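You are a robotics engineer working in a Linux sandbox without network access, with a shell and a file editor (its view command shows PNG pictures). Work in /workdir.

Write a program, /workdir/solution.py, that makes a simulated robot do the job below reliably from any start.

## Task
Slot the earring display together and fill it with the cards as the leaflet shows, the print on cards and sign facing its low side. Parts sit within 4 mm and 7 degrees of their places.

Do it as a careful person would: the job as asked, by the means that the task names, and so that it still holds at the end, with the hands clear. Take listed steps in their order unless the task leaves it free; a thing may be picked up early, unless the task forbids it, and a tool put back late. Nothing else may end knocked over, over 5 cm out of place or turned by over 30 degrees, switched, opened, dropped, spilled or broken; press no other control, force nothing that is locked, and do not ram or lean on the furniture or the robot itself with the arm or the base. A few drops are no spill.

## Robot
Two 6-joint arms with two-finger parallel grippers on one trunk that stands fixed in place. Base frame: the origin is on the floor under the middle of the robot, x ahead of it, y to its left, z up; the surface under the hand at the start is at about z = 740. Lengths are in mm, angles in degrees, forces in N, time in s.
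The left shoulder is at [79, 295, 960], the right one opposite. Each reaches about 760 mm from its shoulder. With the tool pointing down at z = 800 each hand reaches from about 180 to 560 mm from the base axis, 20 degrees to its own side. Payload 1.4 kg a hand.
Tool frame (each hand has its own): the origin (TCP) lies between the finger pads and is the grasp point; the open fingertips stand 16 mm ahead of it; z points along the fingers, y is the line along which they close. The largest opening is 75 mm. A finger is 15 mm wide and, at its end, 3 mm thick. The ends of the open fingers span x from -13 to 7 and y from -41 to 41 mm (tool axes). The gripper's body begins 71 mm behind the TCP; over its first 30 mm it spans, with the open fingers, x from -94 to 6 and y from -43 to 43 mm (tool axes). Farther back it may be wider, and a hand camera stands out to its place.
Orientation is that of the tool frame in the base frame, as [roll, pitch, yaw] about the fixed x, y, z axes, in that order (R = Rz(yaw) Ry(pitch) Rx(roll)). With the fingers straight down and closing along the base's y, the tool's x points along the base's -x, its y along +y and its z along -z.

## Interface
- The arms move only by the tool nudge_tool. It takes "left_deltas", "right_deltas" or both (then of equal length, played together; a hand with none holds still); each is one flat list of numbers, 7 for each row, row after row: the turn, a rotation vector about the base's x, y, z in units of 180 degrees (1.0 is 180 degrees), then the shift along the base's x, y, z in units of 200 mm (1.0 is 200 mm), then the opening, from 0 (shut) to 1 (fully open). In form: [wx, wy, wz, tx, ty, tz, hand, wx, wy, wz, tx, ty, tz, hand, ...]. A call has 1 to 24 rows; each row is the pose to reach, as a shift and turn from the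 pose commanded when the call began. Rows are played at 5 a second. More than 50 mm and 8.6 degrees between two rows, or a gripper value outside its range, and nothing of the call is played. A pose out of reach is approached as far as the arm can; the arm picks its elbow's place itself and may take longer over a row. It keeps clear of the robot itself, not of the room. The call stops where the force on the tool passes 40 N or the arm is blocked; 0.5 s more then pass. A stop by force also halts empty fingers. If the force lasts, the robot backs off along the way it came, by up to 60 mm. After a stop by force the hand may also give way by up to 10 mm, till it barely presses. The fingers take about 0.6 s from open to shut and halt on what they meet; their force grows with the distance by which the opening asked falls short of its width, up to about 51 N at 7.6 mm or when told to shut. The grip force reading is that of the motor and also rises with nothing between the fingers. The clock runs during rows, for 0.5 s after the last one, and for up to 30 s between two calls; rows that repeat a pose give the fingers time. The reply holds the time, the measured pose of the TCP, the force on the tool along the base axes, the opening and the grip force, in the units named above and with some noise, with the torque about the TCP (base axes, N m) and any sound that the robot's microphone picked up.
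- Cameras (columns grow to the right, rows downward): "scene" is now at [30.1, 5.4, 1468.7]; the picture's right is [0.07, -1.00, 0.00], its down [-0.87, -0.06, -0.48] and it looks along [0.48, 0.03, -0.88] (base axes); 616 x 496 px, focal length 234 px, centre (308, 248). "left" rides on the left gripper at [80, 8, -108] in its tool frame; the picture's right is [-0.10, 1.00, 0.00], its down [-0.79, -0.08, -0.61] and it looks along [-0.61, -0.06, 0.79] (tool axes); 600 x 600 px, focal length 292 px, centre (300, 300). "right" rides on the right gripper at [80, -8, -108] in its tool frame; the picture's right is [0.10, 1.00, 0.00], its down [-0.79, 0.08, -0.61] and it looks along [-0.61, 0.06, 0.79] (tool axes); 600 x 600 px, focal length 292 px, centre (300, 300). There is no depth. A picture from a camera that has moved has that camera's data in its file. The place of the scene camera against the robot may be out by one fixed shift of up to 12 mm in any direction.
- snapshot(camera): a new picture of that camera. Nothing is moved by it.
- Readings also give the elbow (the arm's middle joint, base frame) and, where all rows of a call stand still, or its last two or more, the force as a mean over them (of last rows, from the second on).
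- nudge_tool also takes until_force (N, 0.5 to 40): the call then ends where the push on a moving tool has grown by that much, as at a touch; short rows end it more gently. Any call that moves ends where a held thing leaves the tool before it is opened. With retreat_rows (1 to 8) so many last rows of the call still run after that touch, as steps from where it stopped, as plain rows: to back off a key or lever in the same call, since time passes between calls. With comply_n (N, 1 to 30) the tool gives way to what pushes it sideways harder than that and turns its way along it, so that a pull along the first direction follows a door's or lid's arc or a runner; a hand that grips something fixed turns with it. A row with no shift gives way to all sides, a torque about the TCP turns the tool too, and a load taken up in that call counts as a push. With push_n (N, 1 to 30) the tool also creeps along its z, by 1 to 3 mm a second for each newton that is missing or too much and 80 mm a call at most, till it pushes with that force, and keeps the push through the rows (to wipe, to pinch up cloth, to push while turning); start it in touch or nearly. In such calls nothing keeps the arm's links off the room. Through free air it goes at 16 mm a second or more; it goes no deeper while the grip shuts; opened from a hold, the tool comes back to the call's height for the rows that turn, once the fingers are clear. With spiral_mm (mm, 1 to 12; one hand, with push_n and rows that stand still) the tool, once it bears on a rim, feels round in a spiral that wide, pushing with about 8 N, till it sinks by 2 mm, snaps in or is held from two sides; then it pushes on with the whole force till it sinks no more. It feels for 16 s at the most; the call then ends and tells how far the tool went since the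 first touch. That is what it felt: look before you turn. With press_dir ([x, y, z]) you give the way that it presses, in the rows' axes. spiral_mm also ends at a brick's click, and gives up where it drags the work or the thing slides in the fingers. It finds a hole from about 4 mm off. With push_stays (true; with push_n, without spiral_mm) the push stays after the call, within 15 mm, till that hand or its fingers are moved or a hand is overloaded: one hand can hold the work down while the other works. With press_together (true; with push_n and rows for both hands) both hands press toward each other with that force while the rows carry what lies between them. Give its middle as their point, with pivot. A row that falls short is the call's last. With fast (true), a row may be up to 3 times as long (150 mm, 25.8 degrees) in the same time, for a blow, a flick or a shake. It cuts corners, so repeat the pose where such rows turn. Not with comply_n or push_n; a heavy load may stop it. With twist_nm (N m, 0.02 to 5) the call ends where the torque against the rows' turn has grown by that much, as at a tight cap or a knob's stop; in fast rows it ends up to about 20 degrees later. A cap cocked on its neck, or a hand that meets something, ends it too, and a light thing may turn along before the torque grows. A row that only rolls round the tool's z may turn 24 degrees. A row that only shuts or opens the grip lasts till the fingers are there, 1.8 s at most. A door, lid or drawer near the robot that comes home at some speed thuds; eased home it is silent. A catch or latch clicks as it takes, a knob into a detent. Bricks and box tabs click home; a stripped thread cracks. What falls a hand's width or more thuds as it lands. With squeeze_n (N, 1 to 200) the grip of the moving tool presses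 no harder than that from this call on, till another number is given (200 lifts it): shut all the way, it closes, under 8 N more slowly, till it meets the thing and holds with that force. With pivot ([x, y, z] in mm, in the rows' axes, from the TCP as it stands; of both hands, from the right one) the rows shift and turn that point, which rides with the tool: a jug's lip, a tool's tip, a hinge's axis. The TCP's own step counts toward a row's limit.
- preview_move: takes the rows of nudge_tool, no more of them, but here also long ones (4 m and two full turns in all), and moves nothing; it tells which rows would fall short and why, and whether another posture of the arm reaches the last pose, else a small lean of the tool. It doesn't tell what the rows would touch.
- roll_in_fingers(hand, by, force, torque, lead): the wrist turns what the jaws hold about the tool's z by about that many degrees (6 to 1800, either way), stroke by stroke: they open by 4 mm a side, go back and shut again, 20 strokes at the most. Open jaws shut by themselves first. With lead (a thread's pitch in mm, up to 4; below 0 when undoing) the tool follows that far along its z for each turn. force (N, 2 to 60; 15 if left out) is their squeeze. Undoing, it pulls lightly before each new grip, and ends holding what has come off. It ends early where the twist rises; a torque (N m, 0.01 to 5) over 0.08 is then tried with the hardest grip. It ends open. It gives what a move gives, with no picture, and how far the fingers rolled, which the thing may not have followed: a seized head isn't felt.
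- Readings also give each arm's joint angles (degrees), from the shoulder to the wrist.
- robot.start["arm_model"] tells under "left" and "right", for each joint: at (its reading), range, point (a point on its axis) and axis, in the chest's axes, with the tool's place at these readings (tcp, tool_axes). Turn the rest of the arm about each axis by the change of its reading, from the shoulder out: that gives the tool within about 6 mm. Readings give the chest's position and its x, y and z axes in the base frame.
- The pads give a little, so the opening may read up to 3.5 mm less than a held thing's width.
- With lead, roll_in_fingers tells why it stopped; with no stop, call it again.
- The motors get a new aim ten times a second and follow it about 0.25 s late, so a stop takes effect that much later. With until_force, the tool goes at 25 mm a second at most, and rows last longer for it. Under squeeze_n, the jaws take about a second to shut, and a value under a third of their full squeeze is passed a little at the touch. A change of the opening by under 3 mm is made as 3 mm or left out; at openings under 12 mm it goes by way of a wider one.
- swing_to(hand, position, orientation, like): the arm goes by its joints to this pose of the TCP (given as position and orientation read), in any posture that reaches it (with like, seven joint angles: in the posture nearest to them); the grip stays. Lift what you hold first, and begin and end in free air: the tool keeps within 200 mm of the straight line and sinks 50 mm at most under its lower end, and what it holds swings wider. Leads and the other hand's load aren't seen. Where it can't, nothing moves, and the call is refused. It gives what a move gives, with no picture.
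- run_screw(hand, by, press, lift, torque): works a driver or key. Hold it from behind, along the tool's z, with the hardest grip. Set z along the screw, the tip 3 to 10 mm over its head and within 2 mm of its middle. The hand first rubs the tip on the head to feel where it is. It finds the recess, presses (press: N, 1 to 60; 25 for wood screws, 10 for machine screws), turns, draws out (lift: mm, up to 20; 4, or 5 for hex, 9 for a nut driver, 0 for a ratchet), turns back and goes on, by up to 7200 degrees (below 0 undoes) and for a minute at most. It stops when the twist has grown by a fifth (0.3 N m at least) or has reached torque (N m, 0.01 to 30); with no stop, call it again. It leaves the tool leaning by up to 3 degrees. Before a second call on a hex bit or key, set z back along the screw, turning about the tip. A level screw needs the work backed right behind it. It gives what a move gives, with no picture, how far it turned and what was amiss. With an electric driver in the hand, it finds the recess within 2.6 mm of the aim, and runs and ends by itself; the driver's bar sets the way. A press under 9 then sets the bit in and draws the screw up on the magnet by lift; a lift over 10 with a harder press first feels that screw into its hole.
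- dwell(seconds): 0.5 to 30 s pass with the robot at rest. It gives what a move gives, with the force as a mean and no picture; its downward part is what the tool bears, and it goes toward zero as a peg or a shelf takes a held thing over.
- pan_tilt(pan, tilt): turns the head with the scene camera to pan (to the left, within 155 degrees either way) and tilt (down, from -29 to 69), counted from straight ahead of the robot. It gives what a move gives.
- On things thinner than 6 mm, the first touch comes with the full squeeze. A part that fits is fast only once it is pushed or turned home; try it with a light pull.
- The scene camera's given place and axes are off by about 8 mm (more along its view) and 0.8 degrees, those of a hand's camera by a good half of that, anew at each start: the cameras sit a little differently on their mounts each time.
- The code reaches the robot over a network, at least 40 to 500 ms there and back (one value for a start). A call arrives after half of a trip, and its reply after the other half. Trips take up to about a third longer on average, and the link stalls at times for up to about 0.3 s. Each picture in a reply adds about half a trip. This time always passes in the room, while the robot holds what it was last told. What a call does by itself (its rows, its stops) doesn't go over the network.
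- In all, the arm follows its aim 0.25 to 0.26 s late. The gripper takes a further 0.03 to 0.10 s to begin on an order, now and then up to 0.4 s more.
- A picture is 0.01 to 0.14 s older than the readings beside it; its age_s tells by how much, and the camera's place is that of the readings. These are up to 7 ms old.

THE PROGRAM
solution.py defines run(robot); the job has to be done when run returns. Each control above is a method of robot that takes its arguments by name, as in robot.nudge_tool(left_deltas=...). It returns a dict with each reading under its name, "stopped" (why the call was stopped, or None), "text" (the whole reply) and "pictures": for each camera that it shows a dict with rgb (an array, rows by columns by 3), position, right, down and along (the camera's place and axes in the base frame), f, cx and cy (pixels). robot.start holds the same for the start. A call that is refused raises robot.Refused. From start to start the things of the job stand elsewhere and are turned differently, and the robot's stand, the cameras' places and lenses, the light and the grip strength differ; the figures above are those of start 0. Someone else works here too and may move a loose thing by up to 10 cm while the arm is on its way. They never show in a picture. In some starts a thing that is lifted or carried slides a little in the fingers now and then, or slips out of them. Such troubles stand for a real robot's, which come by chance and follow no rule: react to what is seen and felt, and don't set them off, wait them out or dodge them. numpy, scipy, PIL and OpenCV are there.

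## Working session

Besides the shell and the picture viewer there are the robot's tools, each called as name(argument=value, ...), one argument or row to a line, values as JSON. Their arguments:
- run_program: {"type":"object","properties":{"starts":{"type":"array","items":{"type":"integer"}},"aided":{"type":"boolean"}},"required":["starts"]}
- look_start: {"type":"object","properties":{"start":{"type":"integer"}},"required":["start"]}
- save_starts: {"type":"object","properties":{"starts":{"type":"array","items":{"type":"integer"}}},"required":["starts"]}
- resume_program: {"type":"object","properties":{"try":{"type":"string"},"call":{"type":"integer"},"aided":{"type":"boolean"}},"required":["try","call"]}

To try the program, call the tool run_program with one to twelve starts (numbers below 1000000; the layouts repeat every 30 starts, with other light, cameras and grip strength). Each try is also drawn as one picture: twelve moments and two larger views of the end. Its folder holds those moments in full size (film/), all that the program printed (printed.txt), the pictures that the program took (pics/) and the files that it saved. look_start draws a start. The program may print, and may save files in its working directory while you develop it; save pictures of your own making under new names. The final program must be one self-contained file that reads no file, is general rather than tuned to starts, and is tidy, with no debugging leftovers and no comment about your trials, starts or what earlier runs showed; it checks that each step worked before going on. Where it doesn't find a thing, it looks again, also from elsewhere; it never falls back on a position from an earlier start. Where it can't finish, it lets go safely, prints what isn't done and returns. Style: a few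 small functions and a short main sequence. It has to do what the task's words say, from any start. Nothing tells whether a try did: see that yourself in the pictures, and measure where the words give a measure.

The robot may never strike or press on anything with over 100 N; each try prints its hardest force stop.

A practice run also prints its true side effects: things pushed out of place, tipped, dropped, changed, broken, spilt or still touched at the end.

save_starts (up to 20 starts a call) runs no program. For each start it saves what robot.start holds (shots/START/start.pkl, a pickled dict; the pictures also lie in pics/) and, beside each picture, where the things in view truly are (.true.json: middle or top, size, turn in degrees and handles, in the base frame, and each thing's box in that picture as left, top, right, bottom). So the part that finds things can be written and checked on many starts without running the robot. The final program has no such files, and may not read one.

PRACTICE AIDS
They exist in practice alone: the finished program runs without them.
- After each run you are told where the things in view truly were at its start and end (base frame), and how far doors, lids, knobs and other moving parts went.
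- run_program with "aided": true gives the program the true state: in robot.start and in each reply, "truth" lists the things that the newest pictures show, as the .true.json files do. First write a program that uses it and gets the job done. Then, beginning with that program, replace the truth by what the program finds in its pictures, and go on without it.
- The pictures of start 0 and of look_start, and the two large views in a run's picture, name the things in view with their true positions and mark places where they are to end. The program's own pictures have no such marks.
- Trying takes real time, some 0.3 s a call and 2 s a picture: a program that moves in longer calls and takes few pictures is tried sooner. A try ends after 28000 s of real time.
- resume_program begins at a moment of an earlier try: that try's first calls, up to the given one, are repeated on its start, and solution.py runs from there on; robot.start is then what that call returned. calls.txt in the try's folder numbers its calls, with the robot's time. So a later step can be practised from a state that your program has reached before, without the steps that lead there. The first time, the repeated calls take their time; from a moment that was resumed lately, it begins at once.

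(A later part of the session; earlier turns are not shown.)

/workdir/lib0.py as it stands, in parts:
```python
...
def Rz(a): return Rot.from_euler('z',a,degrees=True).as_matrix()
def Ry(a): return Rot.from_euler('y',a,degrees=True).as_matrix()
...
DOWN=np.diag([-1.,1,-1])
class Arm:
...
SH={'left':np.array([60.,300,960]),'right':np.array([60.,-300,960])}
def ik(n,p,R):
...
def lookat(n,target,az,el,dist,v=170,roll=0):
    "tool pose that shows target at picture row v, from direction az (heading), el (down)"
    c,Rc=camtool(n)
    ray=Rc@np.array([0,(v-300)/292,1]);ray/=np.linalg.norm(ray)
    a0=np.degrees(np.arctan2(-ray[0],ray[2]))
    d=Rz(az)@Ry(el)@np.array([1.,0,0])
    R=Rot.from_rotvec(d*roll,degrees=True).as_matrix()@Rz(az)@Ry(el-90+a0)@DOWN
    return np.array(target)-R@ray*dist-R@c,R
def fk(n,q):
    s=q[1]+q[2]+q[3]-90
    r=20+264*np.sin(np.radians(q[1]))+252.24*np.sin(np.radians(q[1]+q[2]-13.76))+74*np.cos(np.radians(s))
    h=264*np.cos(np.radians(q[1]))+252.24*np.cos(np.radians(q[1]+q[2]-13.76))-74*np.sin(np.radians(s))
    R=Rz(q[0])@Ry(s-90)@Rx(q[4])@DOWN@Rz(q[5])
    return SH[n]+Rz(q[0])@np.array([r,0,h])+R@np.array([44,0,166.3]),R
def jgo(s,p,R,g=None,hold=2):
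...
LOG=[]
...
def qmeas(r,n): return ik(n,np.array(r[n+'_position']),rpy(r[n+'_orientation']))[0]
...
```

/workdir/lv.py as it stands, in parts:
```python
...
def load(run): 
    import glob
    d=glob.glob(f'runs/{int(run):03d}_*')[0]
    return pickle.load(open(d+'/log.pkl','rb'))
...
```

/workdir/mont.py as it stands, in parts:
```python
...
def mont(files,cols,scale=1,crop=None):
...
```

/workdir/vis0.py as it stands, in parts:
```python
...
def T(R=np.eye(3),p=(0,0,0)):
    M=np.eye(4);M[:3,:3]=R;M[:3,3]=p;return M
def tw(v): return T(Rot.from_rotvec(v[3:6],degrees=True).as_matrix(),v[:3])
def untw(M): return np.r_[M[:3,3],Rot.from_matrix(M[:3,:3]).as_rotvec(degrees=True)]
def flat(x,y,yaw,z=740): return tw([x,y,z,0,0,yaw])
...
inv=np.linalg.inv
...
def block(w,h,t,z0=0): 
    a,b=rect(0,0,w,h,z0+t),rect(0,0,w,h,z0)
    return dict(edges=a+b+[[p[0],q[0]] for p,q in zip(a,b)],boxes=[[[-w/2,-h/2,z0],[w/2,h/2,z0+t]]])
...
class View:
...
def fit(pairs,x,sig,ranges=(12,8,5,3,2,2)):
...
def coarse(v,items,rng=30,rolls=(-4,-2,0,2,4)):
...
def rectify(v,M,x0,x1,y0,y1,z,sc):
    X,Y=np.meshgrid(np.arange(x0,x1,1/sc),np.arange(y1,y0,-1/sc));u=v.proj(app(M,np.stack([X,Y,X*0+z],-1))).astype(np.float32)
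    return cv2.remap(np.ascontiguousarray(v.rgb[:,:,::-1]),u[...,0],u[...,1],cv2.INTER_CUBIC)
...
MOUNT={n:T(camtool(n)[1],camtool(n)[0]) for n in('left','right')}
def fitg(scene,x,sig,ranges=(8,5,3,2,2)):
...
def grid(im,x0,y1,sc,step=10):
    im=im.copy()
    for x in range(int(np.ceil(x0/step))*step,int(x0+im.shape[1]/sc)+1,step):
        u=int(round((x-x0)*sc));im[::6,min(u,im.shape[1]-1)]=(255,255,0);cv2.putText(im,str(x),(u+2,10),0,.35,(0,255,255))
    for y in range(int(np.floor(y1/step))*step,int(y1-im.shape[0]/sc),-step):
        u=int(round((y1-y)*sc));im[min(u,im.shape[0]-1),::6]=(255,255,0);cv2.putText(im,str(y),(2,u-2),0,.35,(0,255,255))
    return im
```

View /workdir/v/a.png

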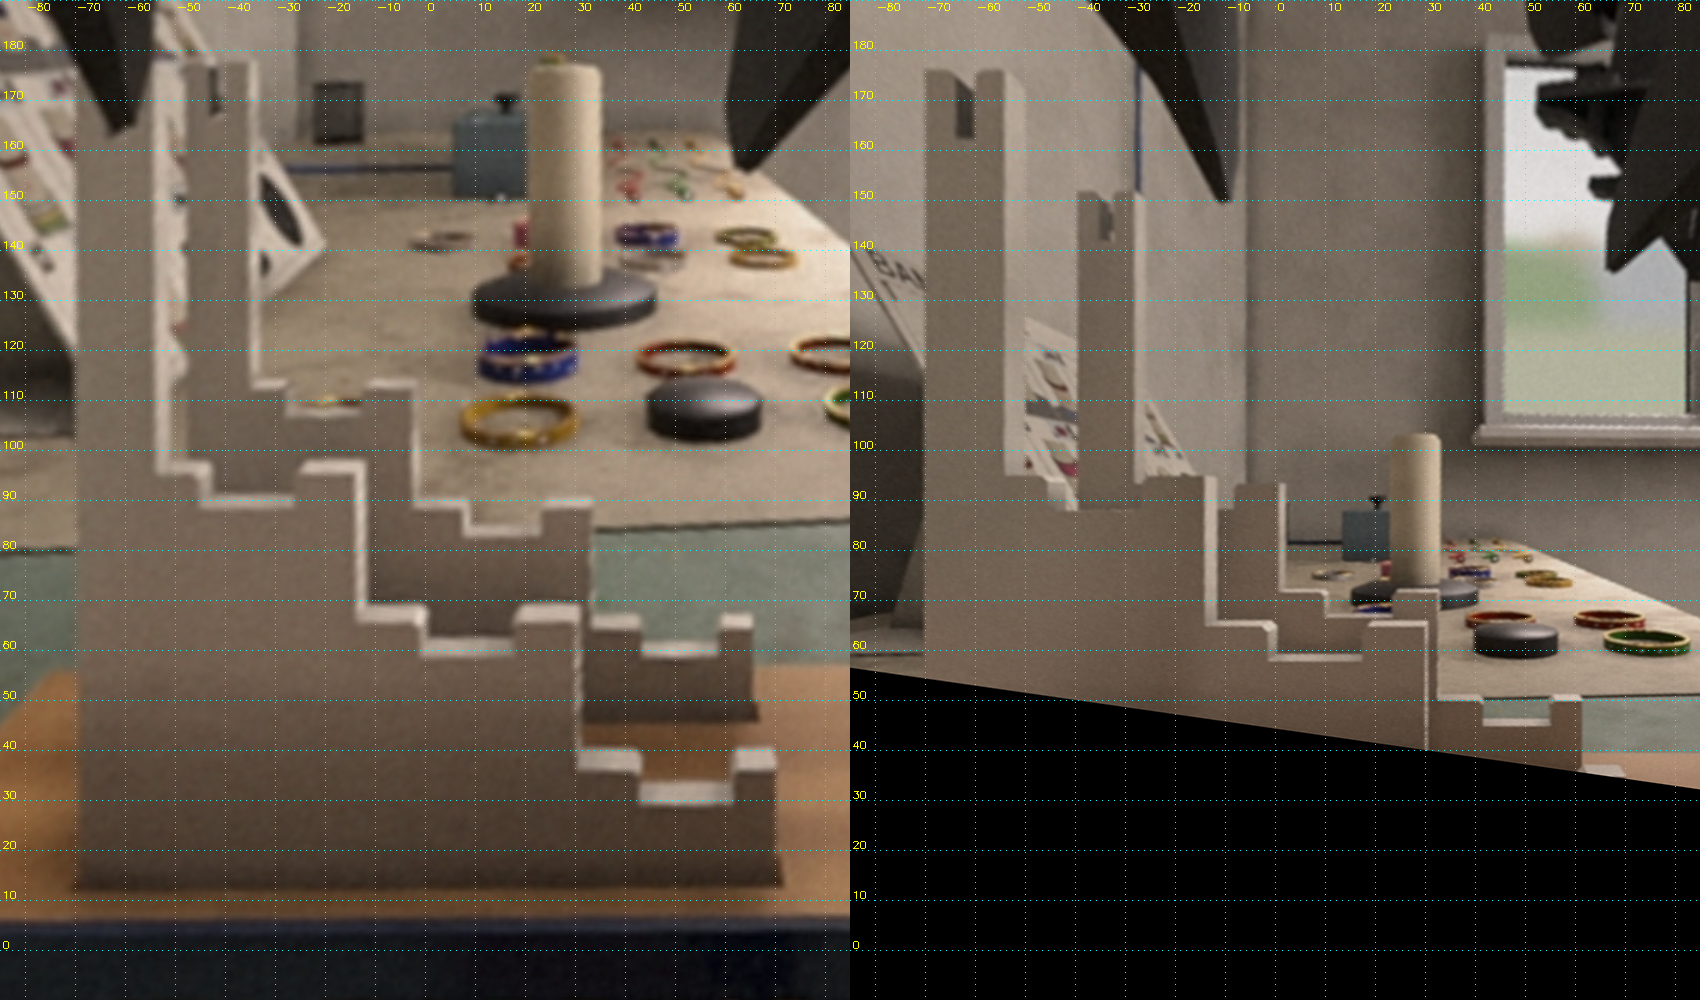

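```bash
cd /workdir; cat > a4.py <<'E'
from vis0 import *;from lv import *;from lib0 import *
np.set_printoptions(precision=2,suppress=True,linewidth=200)
L=load(5);ims=[]
H=flat(431,266,-86);Rl=flat(323,190,-91);B=flat(484,-21,9)
hold=block(194,156,16);rail=block(228,18,18);base=block(232,160,20,2)
ids=[5,6,7,8,9,10,11];V=[];C=[]
for i in ids:
    v=View(pic(L[i]));v.mask=np.zeros((600,600),bool);v.mask[262:]=1
    W=inv(v.T);W=coarse(v,[(hold,W@H),(rail,W@Rl),(base,W@B)],36,(-8,-6,-4,-2,0,2,4,6,8))@W
    x,o,r=fit([(v,m,lambda x,M=M:tw(x)@W@M) for m,M in((hold,H),(rail,Rl),(base,B))],np.zeros(6),[20,20,20,5,5,5],(16,12,12,8,8,5,3,3))
    V.append(v);C.append(tw(x)@W)
def scene(x):
    o=[]
    for k,v in enumerate(V):
        W=tw(x[12+6*k:18+6*k])@C[k]
        o+=[(v,block(194,156,16-x[9],x[9]),W@H),(v,block(228,18,18-x[10],x[10]),W@Rl@tw([x[0],x[1],x[2],0,0,x[3]])),(v,base,W@B@tw([x[4],x[5],x[6],0,0,x[7]]))]
    return o
x,s,r=fitg(scene,np.zeros(12+6*len(V)),np.r_[[2]*12,[20,20,20,5,5,5]*len(V)],(8,5,5,3,2,2));print(x[:12],np.median(abs(r)))
S=scene(x)
for k,v in enumerate(V):
    tool=v.T@inv(MOUNT['left']);tt=H@inv(S[3*k][2])@inv(MOUNT['left'])
    print('tcp err',tt[:3,3]-tool[:3,3],'rot',untw(tt@inv(tool))[3:],'dq',ik('left',tt[:3,3],tt[:3,:3])[0]-ik('left',tool[:3,3],tool[:3,:3])[0],ik('left',tool[:3,3],tool[:3,:3])[0])
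up=T(np.array([[1,0,0],[0,0,-1],[0,1,0.]]))
a=grid(rectify(V[1],S[4][2],-118,118,-14,14,18,7),-118,14,7)
b=grid(rectify(V[0],S[1][2],-118,118,-14,14,18,7),-118,14,7)
c=grid(rectify(V[2],S[7][2]@up,-118,118,-4,24,9,7),-118,24,7)
d=grid(rectify(V[4],S[12][2]@up,-118,118,0,70,58-1,7),-118,70,7)
pickle.dump([(i,S[3*k][2]) for k,i in enumerate(ids)],open('v/hold5.pkl','wb'))
cv2.imwrite('v/a.png',np.vstack([a,b,c,d]))
E
python3 a4.py
```

```text
[ 0.9  -2.27  0.37  0.21 -4.71  0.69  0.36 -0.44  0.    0.3  -0.03  0.  ] 0.14755441654040524
tcp err [ 0.9   1.15 -5.91] rot [ 1.31  0.3  -4.92] dq [-1.    1.51 -0.92  0.16  1.53  3.8 ] [-17.2   34.67  92.93  57.51  -1.77 -16.62]
tcp err [-2.58  1.07 -5.59] rot [ 1.96 -0.04 -4.49] dq [-1.22  0.77  0.18 -0.41  1.84  3.29] [-17.35  38.71  99.55  40.75  -0.3  -17.22]
tcp err [-1.69  1.75  4.93] rot [ 3.03 -1.97 -2.38] dq [-1.8  -1.65  0.8  -0.15  2.48  2.95] [-35.47 -12.4  156.56  -1.79  23.18 -27.13]
tcp err [-0.76  4.41  1.32] rot [ 3.42 -1.35 -2.27] dq [-0.62 -1.06  1.27 -1.41  1.58  3.69] [-10.98 -12.76 152.54  -1.3    7.74  -8.15]
tcp err [-1.88 -3.34  0.64] rot [ 4.15 -1.71 -1.59] dq [-3.02 -0.45  1.45 -2.18  4.18  2.01] [ -9.84  -1.53 148.65  -9.86   6.91  -7.24]
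tcp err [-6.51  2.11 -3.29] rot [ 2.38 -2.52 -4.84] dq [-1.27 -6.02 11.4  -7.72  2.88  3.35] [-4.91 58.51 43.79 83.44 -0.38 -4.59]
tcp err [ 1.38 -0.49 -6.2 ] rot [ 2.64 -4.91 -3.67] dq [-0.93 -2.68  4.75 -5.53  2.05  3.11] [ 10.71  28.65  92.27  67.85 -37.29 103.45]
```

View /workdir/v/a.png

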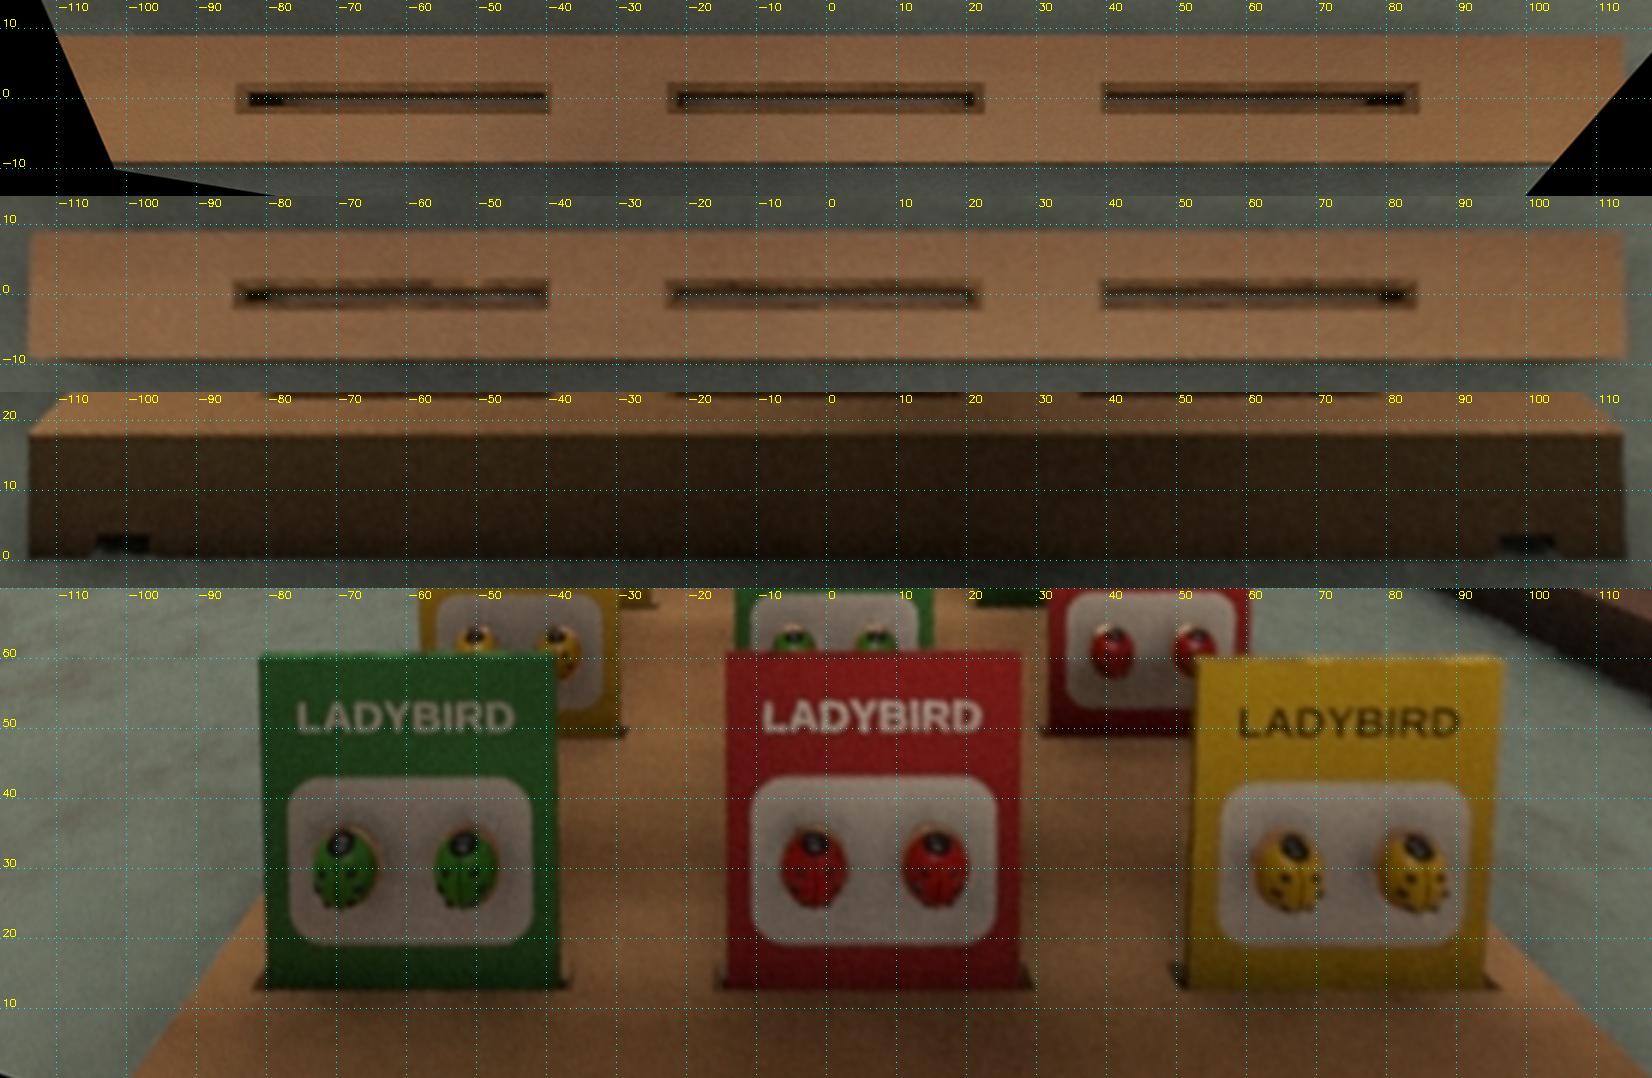

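```bash
cd /workdir
python3 - <<'E'
from vis0 import *;from lv import *;from lib0 import *
np.set_printoptions(precision=2,suppress=True,linewidth=200)
L=load(6)
for e in L[41:80]:
    r=e['r'];p,R=fk('right',e['q'])
    print(r['t'],e['q'],qmeas(r,'right')-e['q'],r['right_joint angles'],np.array(r['right_position'])-p)
E
```

```text
38.1 [36.86 40.07 74.03 47.84  1.04 -3.18] [-0.2  -0.18  0.    0.04 -0.2  -0.29] [36.7, 39.9, 0.0, 74.1, 47.8, 89.2, -3.5] [ 1.53 -1.94  1.34]
38.9 [37.06 40.07 74.03 47.84  1.04 -3.18] [-0.16 -0.14  0.05 -0.05 -0.27 -0.06] [36.9, 39.9, 0.0, 74.1, 47.8, 89.2, -3.3] [ 1.42 -1.65  0.84]
39.6 [37.26 40.07 74.03 47.84  1.04 -3.18] [-0.16 -0.07 -0.19  0.44 -0.09 -0.06] [37.1, 39.9, 0.0, 74.0, 48.2, 89.1, -3.2] [ 0.32 -1.76  1.24]
40.4 [37.46 40.07 74.03 47.84  1.04 -3.18] [-0.23 -0.2  -0.02  0.3  -0.2  -0.03] [37.2, 39.9, 0.0, 74.0, 48.2, 89.1, -3.2] [ 0.81 -2.47  1.54]
41.2 [37.66 40.07 74.03 47.84  1.04 -3.18] [-0.08 -0.15 -0.18  0.41 -0.21  0.02] [37.5, 39.9, 0.0, 74.0, 48.1, 89.2, -3.2] [ 0.32 -1.37  1.84]
41.9 [37.86 40.07 74.03 47.84  1.04 -3.18] [-0.09 -0.15 -0.11  0.33 -0.24  0.1 ] [37.8, 39.9, 0.0, 74.0, 48.1, 89.2, -3.1] [ 0.33 -1.47  1.54]
42.7 [37.66 40.07 74.03 47.84  1.04 -3.18] [ 0.03 -0.15 -0.1   0.32 -0.21  0.03] [37.7, 39.9, 0.0, 74.0, 48.1, 89.1, -3.2] [-0.28 -0.67  1.44]
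43.5 [37.46 40.07 74.03 47.84  1.04 -3.18] [ 0.09 -0.24 -0.    0.12 -0.22  0.08] [37.5, 39.9, 0.0, 74.0, 48.0, 89.2, -3.2] [-0.19  0.03  1.84]
44.2 [37.26 40.07 74.03 47.84  1.04 -3.18] [ 0.2  -0.21 -0.02  0.21 -0.2  -0.  ] [37.4, 39.9, 0.0, 74.0, 48.0, 89.1, -3.2] [-0.98  0.54  1.64]
45.0 [37.06 40.07 74.03 47.84  1.04 -3.18] [ 0.29 -0.17 -0.04 -0.02 -0.25  0.18] [37.3, 39.9, 0.0, 74.0, 47.8, 89.2, -3.1] [-0.68  1.75  1.54]
45.7 [36.86 40.07 74.03 47.84  1.04 -3.18] [ 0.31 -0.19 -0.   -0.03 -0.22  0.11] [37.2, 39.9, 0.0, 74.0, 47.8, 89.2, -3.1] [-0.87  1.86  1.54]
46.5 [36.66 40.07 74.03 47.84  1.04 -3.18] [ 0.32 -0.09 -0.11  0.08 -0.2   0.02] [37.0, 39.9, 0.0, 74.1, 47.8, 89.1, -3.1] [-0.95  1.88  1.24]
47.2 [36.46 40.07 74.03 47.84  1.04 -3.18] [ 0.27 -0.19  0.18 -0.22 -0.24  0.16] [36.7, 39.9, 0.0, 74.2, 47.6, 89.2, -3.1] [-0.73  1.49  0.74]
48.0 [36.66 40.27 74.03 47.84  1.04 -3.18] [ 0.06 -0.39  0.2  -0.14 -0.14  0.16] [36.7, 39.9, 0.0, 74.2, 47.8, 89.1, -3.1] [-0.01  0.26  2.12]
48.8 [36.66 40.47 74.03 47.84  1.04 -3.18] [ 0.06 -0.52  0.14 -0.14 -0.14  0.15] [36.7, 39.9, 0.0, 74.2, 47.7, 89.1, -3.1] [0.43 0.54 3.49]
49.5 [36.66 40.67 74.03 47.84  1.04 -3.18] [ 0.11 -0.74  0.17  0.05 -0.14  0.11] [36.8, 40.0, 0.0, 74.2, 47.9, 89.1, -3.1] [-0.32  0.52  4.96]
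50.3 [36.66 40.87 74.03 47.84  1.04 -3.18] [ 0.12 -0.94  0.2  -0.09 -0.14  0.11] [36.8, 40.0, 0.0, 74.2, 47.8, 89.1, -3.1] [0.24 1.01 6.43]
51.1 [36.66 41.07 74.03 47.84  1.04 -3.18] [ 0.1  -0.54  0.19  0.03 -0.07  0.08] [36.8, 40.6, 0.0, 74.1, 48.0, 89.1, -3.1] [-0.6   0.41  3.3 ]
51.8 [36.66 41.27 74.03 47.84  1.04 -3.18] [ 0.12 -0.66  0.03  0.11 -0.07  0.1 ] [36.8, 40.6, 0.0, 74.1, 47.9, 89.1, -3.1] [-0.14  0.9   4.97]
52.6 [36.66 41.07 74.03 47.84  1.04 -3.18] [ 0.07 -0.47  0.04  0.11 -0.06  0.05] [36.7, 40.6, 0.0, 74.1, 47.9, 89.1, -3.1] [-0.2   0.41  3.4 ]
53.3 [36.66 40.87 74.03 47.84  1.04 -3.18] [ 0.22 -0.29 -0.02  0.29 -0.18  0.1 ] [36.9, 40.5, 0.0, 74.1, 48.1, 89.1, -3.1] [-1.36  0.71  2.23]
54.1 [36.66 40.67 74.03 47.84  1.04 -3.18] [ 0.1  -0.06 -0.05  0.29 -0.07  0.08] [36.8, 40.6, 0.0, 74.0, 48.1, 89.1, -3.1] [-1.12  0.02  0.56]
54.8 [36.66 40.47 74.03 47.84  1.04 -3.18] [ 0.06  0.05 -0.06  0.39 -0.06  0.05] [36.8, 40.5, 0.0, 73.9, 48.3, 89.1, -3.1] [-1.37 -0.56 -0.31]
55.6 [36.66 40.27 74.03 47.84  1.04 -3.18] [ 0.12  0.22  0.33 -0.27 -0.06  0.1 ] [36.8, 40.5, 0.0, 74.4, 47.6, 89.1, -3.1] [-1.21  0.16 -3.18]
56.4 [36.66 40.07 74.03 47.84  1.04 -3.18] [ 0.05  0.46  0.28 -0.15 -0.05  0.04] [36.7, 40.5, 0.0, 74.4, 47.6, 89.1, -3.1] [-1.35 -0.62 -4.86]
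57.1 [36.66 39.87 74.03 47.84  1.04 -3.18] [ 0.02  0.63  0.3  -0.15 -0.07  0.1 ] [36.7, 40.5, 0.0, 74.4, 47.7, 89.1, -3.1] [-1.49 -1.1  -6.33]
57.9 [36.66 40.07 74.23 47.84  1.04 -3.18] [ 0.12  0.48 -0.    0.39 -0.2   0.1 ] [36.8, 40.5, 0.0, 74.4, 48.1, 89.1, -3.1] [-2.25 -1.02 -3.98]
58.6 [36.66 40.07 74.43 47.84  1.04 -3.18] [ 0.1   0.43 -0.21  0.26 -0.08  0.08] [36.7, 40.4, 0.0, 74.4, 48.0, 89.1, -3.1] [-0.94  0.08 -2.5 ]
59.4 [36.66 40.07 74.63 47.84  1.04 -3.18] [ 0.07  0.35  0.06 -0.03 -0.08  0.05] [36.7, 40.4, 0.0, 74.7, 47.8, 89.1, -3.1] [-0.83 -0.12 -3.03]
60.1 [36.66 40.07 74.83 47.84  1.04 -3.18] [ 0.06  0.37  0.09  0.21 -0.13  0.13] [36.7, 40.4, 0.0, 75.0, 48.0, 89.1, -3.1] [-1.71 -1.01 -3.46]
60.9 [36.66 40.07 75.03 47.84  1.04 -3.18] [ 0.07  0.38 -0.15  0.24 -0.13  0.14] [36.7, 40.4, 0.0, 75.0, 48.0, 89.1, -3.1] [-0.9 -0.3 -2.4]
61.7 [36.66 40.07 75.23 47.84  1.04 -3.18] [ 0.06  0.28  0.22 -0.22 -0.13  0.13] [36.7, 40.4, 0.0, 75.4, 47.7, 89.1, -3.1] [-0.68 -0.19 -3.14]
62.4 [36.66 40.07 75.03 47.84  1.04 -3.18] [ 0.06  0.38  0.3  -0.09 -0.13  0.12] [36.7, 40.4, 0.0, 75.4, 47.7, 89.1, -3.1] [-1.5 -0.9 -4.3]
63.2 [36.66 40.07 74.83 47.84  1.04 -3.18] [ 0.06  0.29  0.26  0.13 -0.13  0.13] [36.7, 40.4, 0.0, 75.0, 48.0, 89.1, -3.1] [-2.01 -1.21 -3.56]
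64.0 [36.66 40.07 74.63 47.84  1.04 -3.18] [ 0.03  0.35  0.17  0.27 -0.11  0.1 ] [36.7, 40.4, 0.0, 74.8, 48.1, 89.1, -3.1] [-2.03 -1.52 -3.63]
64.7 [36.66 40.07 74.43 47.84  1.04 -3.18] [ 0.12  0.3  -0.09  0.37 -0.09  0.1 ] [36.8, 40.4, 0.0, 74.3, 48.3, 89.1, -3.1] [-1.74 -0.32 -2.1 ]
65.5 [36.66 40.07 74.23 47.84  1.04 -3.18] [ 0.06  0.35 -0.    0.34 -0.1   0.14] [36.7, 40.4, 0.0, 74.3, 48.2, 89.1, -3.1] [-1.75 -0.92 -2.88]
66.3 [36.66 40.07 74.03 47.84  1.04 -3.18] [ 0.11  0.34 -0.01  0.45 -0.08  0.09] [36.8, 40.4, 0.0, 74.1, 48.2, 89.1, -3.1] [-2.35 -0.82 -2.86]
67.1 [36.66 40.07 73.83 47.84  1.04 -3.18] [ 0.04  0.39  0.15  0.35 -0.05  0.02] [36.7, 40.4, 0.0, 74.1, 48.1, 89.1, -3.1] [-2.36 -1.52 -3.94]
```

```bash
cd /workdir
cat > feas.py <<'E'
import numpy as np
from vis0 import *;from lib0 import *
def grip(p,flip,t): return T(Rz(180*flip)@Ry(-t)@DOWN,p)   # tool in part frame; plate in x-z, forward=+x
def mg(n,M,lift=(0,25)):
    m=[]
    for h in lift:
        q,_=ik(n,M[:3,3]+[0,0,h],M[:3,:3])
        m.append(-50 if q is None else min(88-abs(q[3]),88-abs(q[4]),118-abs(q[5]),(q[2]-14)*.5))
    return min(m)
def margins(D):
    o=[]
    o.append(min(max(mg('right',D@flat(x,0,90,8)@grip([22,0,88],0,t)) for t in(35,45)) for x in(-100,100)))
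    o.append(max(mg('right',D@flat(0,62,0,170)@grip([s,0,44],1,t)) for t in(0,10,20,30) for s in (0,30)))
    o.append(min(max(mg('left',D@flat(x,y,0,z)@grip([0,0,58],0,t)) for t in(0,10,20,30)) for x in(-62,62) for y,z in((36,102),(-52,42))))
    o.append(min(max(mg(n,D@flat(0,36,0,94)@grip([s*(1-2*f),0,20],f,t)) for t in(0,10,20,30) for s in(0,-30)) for n,f in(('left',0),('right',1))))
    return o
if __name__=='__main__':
  for yaw in (-120,-105,-90,-75,-60):
    print('yaw',yaw)
    for cy in (60,0,-60,-120,-180):
        print(cy,' | '.join(f'{cx}:'+','.join(str(int(m)) for m in margins(flat(cx,cy,yaw))) for cx in (340,380,410,440,470,500)))
E
python3 feas.py
```

```text
yaw -120
60 340:-50,34,17,29 | 380:-50,29,12,23 | 410:-50,24,7,17 | 440:-50,17,-1,10 | 470:-50,5,-50,-50 | 500:-50,-50,-50,-50
0 340:17,39,14,29 | 380:8,34,6,21 | 410:-50,30,-6,13 | 440:-50,25,-50,-50 | 470:-50,18,-50,-50 | 500:-50,4,-50,-50
-60 340:31,39,12,24 | 380:27,37,-50,13 | 410:22,34,-50,-50 | 440:16,29,-50,-50 | 470:6,23,-50,-50 | 500:-50,14,-50,-50
-120 340:40,37,-50,12 | 380:37,35,-50,-50 | 410:33,32,-50,-50 | 440:29,30,-50,-50 | 470:24,25,-50,-50 | 500:17,18,-50,-50
-180 340:46,33,-50,-50 | 380:44,32,-50,-50 | 410:41,29,-50,-50 | 440:37,26,-50,-50 | 470:32,22,-50,-50 | 500:27,17,-50,-50
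yaw -105
60 340:7,30,25,39 | 380:-50,23,20,34 | 410:-50,16,15,28 | 440:-50,-50,8,22 | 470:-50,-50,-50,13 | 500:-50,-50,-50,-50
0 340:27,34,27,37 | 380:23,29,20,31 | 410:19,24,11,25 | 440:12,16,-50,17 | 470:-50,-50,-50,-50 | 500:-50,-50,-50,-50
-60 340:38,33,16,31 | 380:35,29,-50,24 | 410:31,25,-50,17 | 440:27,20,-50,-50 | 470:23,12,-50,-50 | 500:16,-50,-50,-50
-120 340:46,30,-50,23 | 380:43,27,-50,13 | 410:40,23,-50,-50 | 440:37,18,-50,-50 | 470:33,12,-50,-50 | 500:28,-50,-50,-50
-180 340:50,26,-50,4 | 380:50,23,-50,-50 | 410:47,20,-50,-50 | 440:43,15,-50,-50 | 470:40,9,-50,-50 | 500:35,-50,-50,-50
yaw -90
60 340:23,23,36,37 | 380:18,13,30,31 | 410:14,-50,25,26 | 440:4,-50,17,19 | 470:-50,-50,2,7 | 500:-50,-50,-50,-50
0 340:35,25,29,42 | 380:32,18,23,37 | 410:29,11,15,32 | 440:25,-50,-50,26 | 470:21,-50,-50,19 | 500:14,-50,-50,5
-60 340:44,24,20,37 | 380:41,19,8,31 | 410:39,12,-50,26 | 440:35,3,-50,19 | 470:32,-50,-50,7 | 500:27,-50,-50,-50
-120 340:52,22,-50,30 | 380:49,17,-50,23 | 410:46,12,-50,16 | 440:43,4,-50,-50 | 470:40,-50,-50,-50 | 500:36,-50,-50,-50
-180 340:57,17,-50,19 | 380:55,13,-50,6 | 410:52,9,-50,-50 | 440:49,2,-50,-50 | 470:45,-50,-50,-50 | 500:42,-50,-50,-50
yaw -75
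60 340:32,8,38,31 | 380:29,-50,32,24 | 410:26,-50,27,17 | 440:22,-50,20,-50 | 470:17,-50,11,-50 | 500:9,-50,-50,-50
0 340:42,13,32,37 | 380:39,1,25,31 | 410:37,-50,19,25 | 440:34,-50,9,17 | 470:30,-50,-50,-50 | 500:26,-50,-50,-50
-60 340:50,14,22,39 | 380:47,6,13,34 | 410:45,-5,-50,28 | 440:42,-50,-50,22 | 470:39,-50,-50,13 | 500:35,-50,-50,-50
-120 340:57,12,-50,34 | 380:54,6,-50,29 | 410:51,0,-50,24 | 440:48,-50,-50,17 | 470:45,-50,-50,3 | 500:42,-50,-50,-50
-180 340:62,9,-50,25 | 380:59,4,-50,18 | 410:57,0,-50,9 | 440:54,-10,-50,-50 | 470:50,-50,-50,-50 | 500:47,-50,-50,-50
yaw -60
60 340:39,-50,39,24 | 380:36,-50,34,13 | 410:34,-50,29,-50 | 440:31,-50,23,-50 | 470:27,-50,15,-50 | 500:23,-50,-50,-50
0 340:48,-1,33,29 | 380:45,-50,27,21 | 410:43,-50,22,13 | 440:40,-50,14,-50 | 470:37,-50,-50,-50 | 500:33,-50,-50,-50
-60 340:55,3,25,29 | 380:52,-9,17,23 | 410:50,-50,7,17 | 440:47,-50,-50,10 | 470:44,-50,-50,-50 | 500:40,-50,-50,-50
-120 340:61,5,10,30 | 380:58,0,-50,26 | 410:54,-7,-50,23 | 440:50,-50,-50,18 | 470:46,-50,-50,12 | 500:42,-50,-50,-50
-180 340:63,9,-50,29 | 380:58,5,-50,23 | 410:55,0,-50,17 | 440:51,-6,-50,7 | 470:46,-50,-50,-50 | 500:42,-50,-50,-50
```

```bash
cd /workdir
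cat > a5.py <<'E'
from vis0 import *;from lv import *;from lib0 import *
L=load(6);ims=[]
def fix(v):
    tool=v.T@inv(MOUNT['left']);q=ik('left',tool[:3,3],tool[:3,:3])[0]+[-1.1,0,.5,-2,3.5,3.3];p,R=fk('left',q);v.T=T(R,p)@MOUNT['left']
xz=T(np.array([[1,0,0],[0,0,-1],[0,1,0.]]));yz=T(np.array([[0,0,1],[1,0,0],[0,1,0.]]))
for i,yaw,p,pl,z in((125,0,[399,-60,944.6],xz,0),(126,90,[381,-61,946],yz,-8),(127,90,[381,-61,946],yz,-8)):
    v=View(pic(L[i]));fix(v);v.rgb=(255*(v.rgb/255)**.5).astype(np.uint8)
    M=inv(v.T)@T(Rz(yaw)@DOWN,p)@pl
    ims.append(grid(rectify(v,M,-120,110 if i==125 else 120,-200,40,z,2.6),-120,40,2.6,20))
cv2.imwrite('v/a.png',mont(ims,3))
E
python3 a5.py
```

```text
(no output)
```

View /workdir/v/a.png

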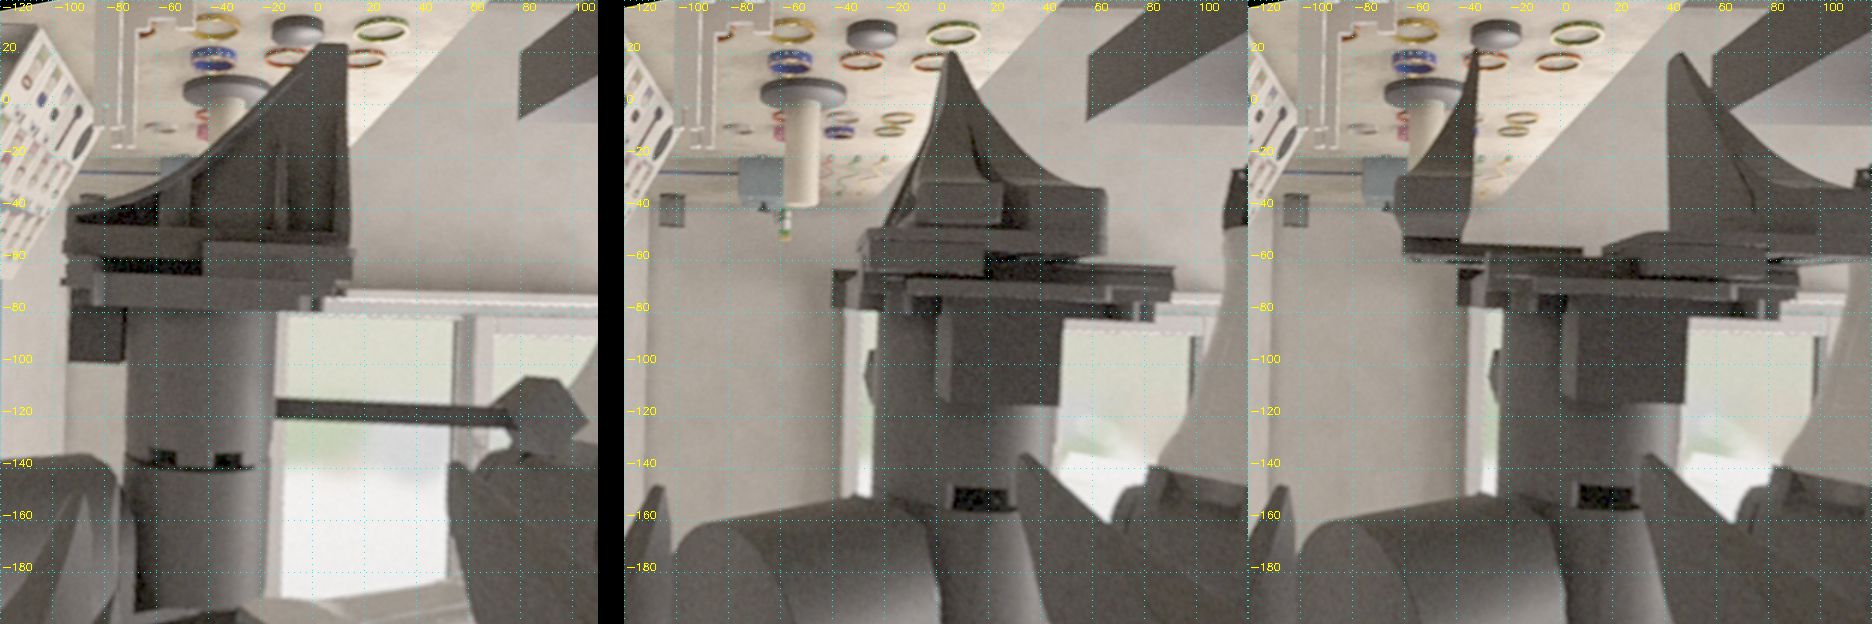

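```bash
cd /workdir
cat lib0.py > solution.py; cat >> solution.py <<'E'
def snap(robot,cam,tag='',A=None):
    r=robot.snapshot(camera=cam)
    LOG.append(dict(tag=tag,cam=cam,r=r,last=A.last if A else None));return r
def run(robot):
    R=Arm(robot,'right');L=Arm(robot,'left');rng=np.random.default_rng(int(robot.start['left_position'][0]*10))
    park=lambda A:A.jgo(*fk(A.n,[55 if A.n=='left' else -55,0,100,65,0,0]))
    park(L);park(R);robot.pan_tilt(pan=0,tilt=60)
    T=snap(robot,'scene')['truth']
    c=lambda s:np.mean([t['centre'] for t in T if s in t['name']],0)
    for A,ts in((L,['earring card','earring card','base','base','earring card']),(R,['base','base','side','side','base'])):
        for t in ts:
            for k in range(200):
                tg=c(t);az=np.degrees(np.arctan2(*(tg-SH[A.n])[1::-1]))+rng.uniform(-70,70)
                p,Rr=lookat(A.n,tg,az,rng.uniform(35,70),rng.uniform(270,340),140,rng.uniform(-10,10))
                if ik(A.n,p,Rr)[1]>8 and (p[2]>965 or (A is L and p[2]>880)) and p[0]<560 and p[0]>200: break
            else: continue
            A.jgo(p,Rr,g=float(rng.choice([1,1,.6,.3,.1])),hold=4);snap(robot,A.n,t,A)
        park(A)
    pickle.dump(LOG,open('log.pkl','wb'))
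E
```

```text
(no output)
```

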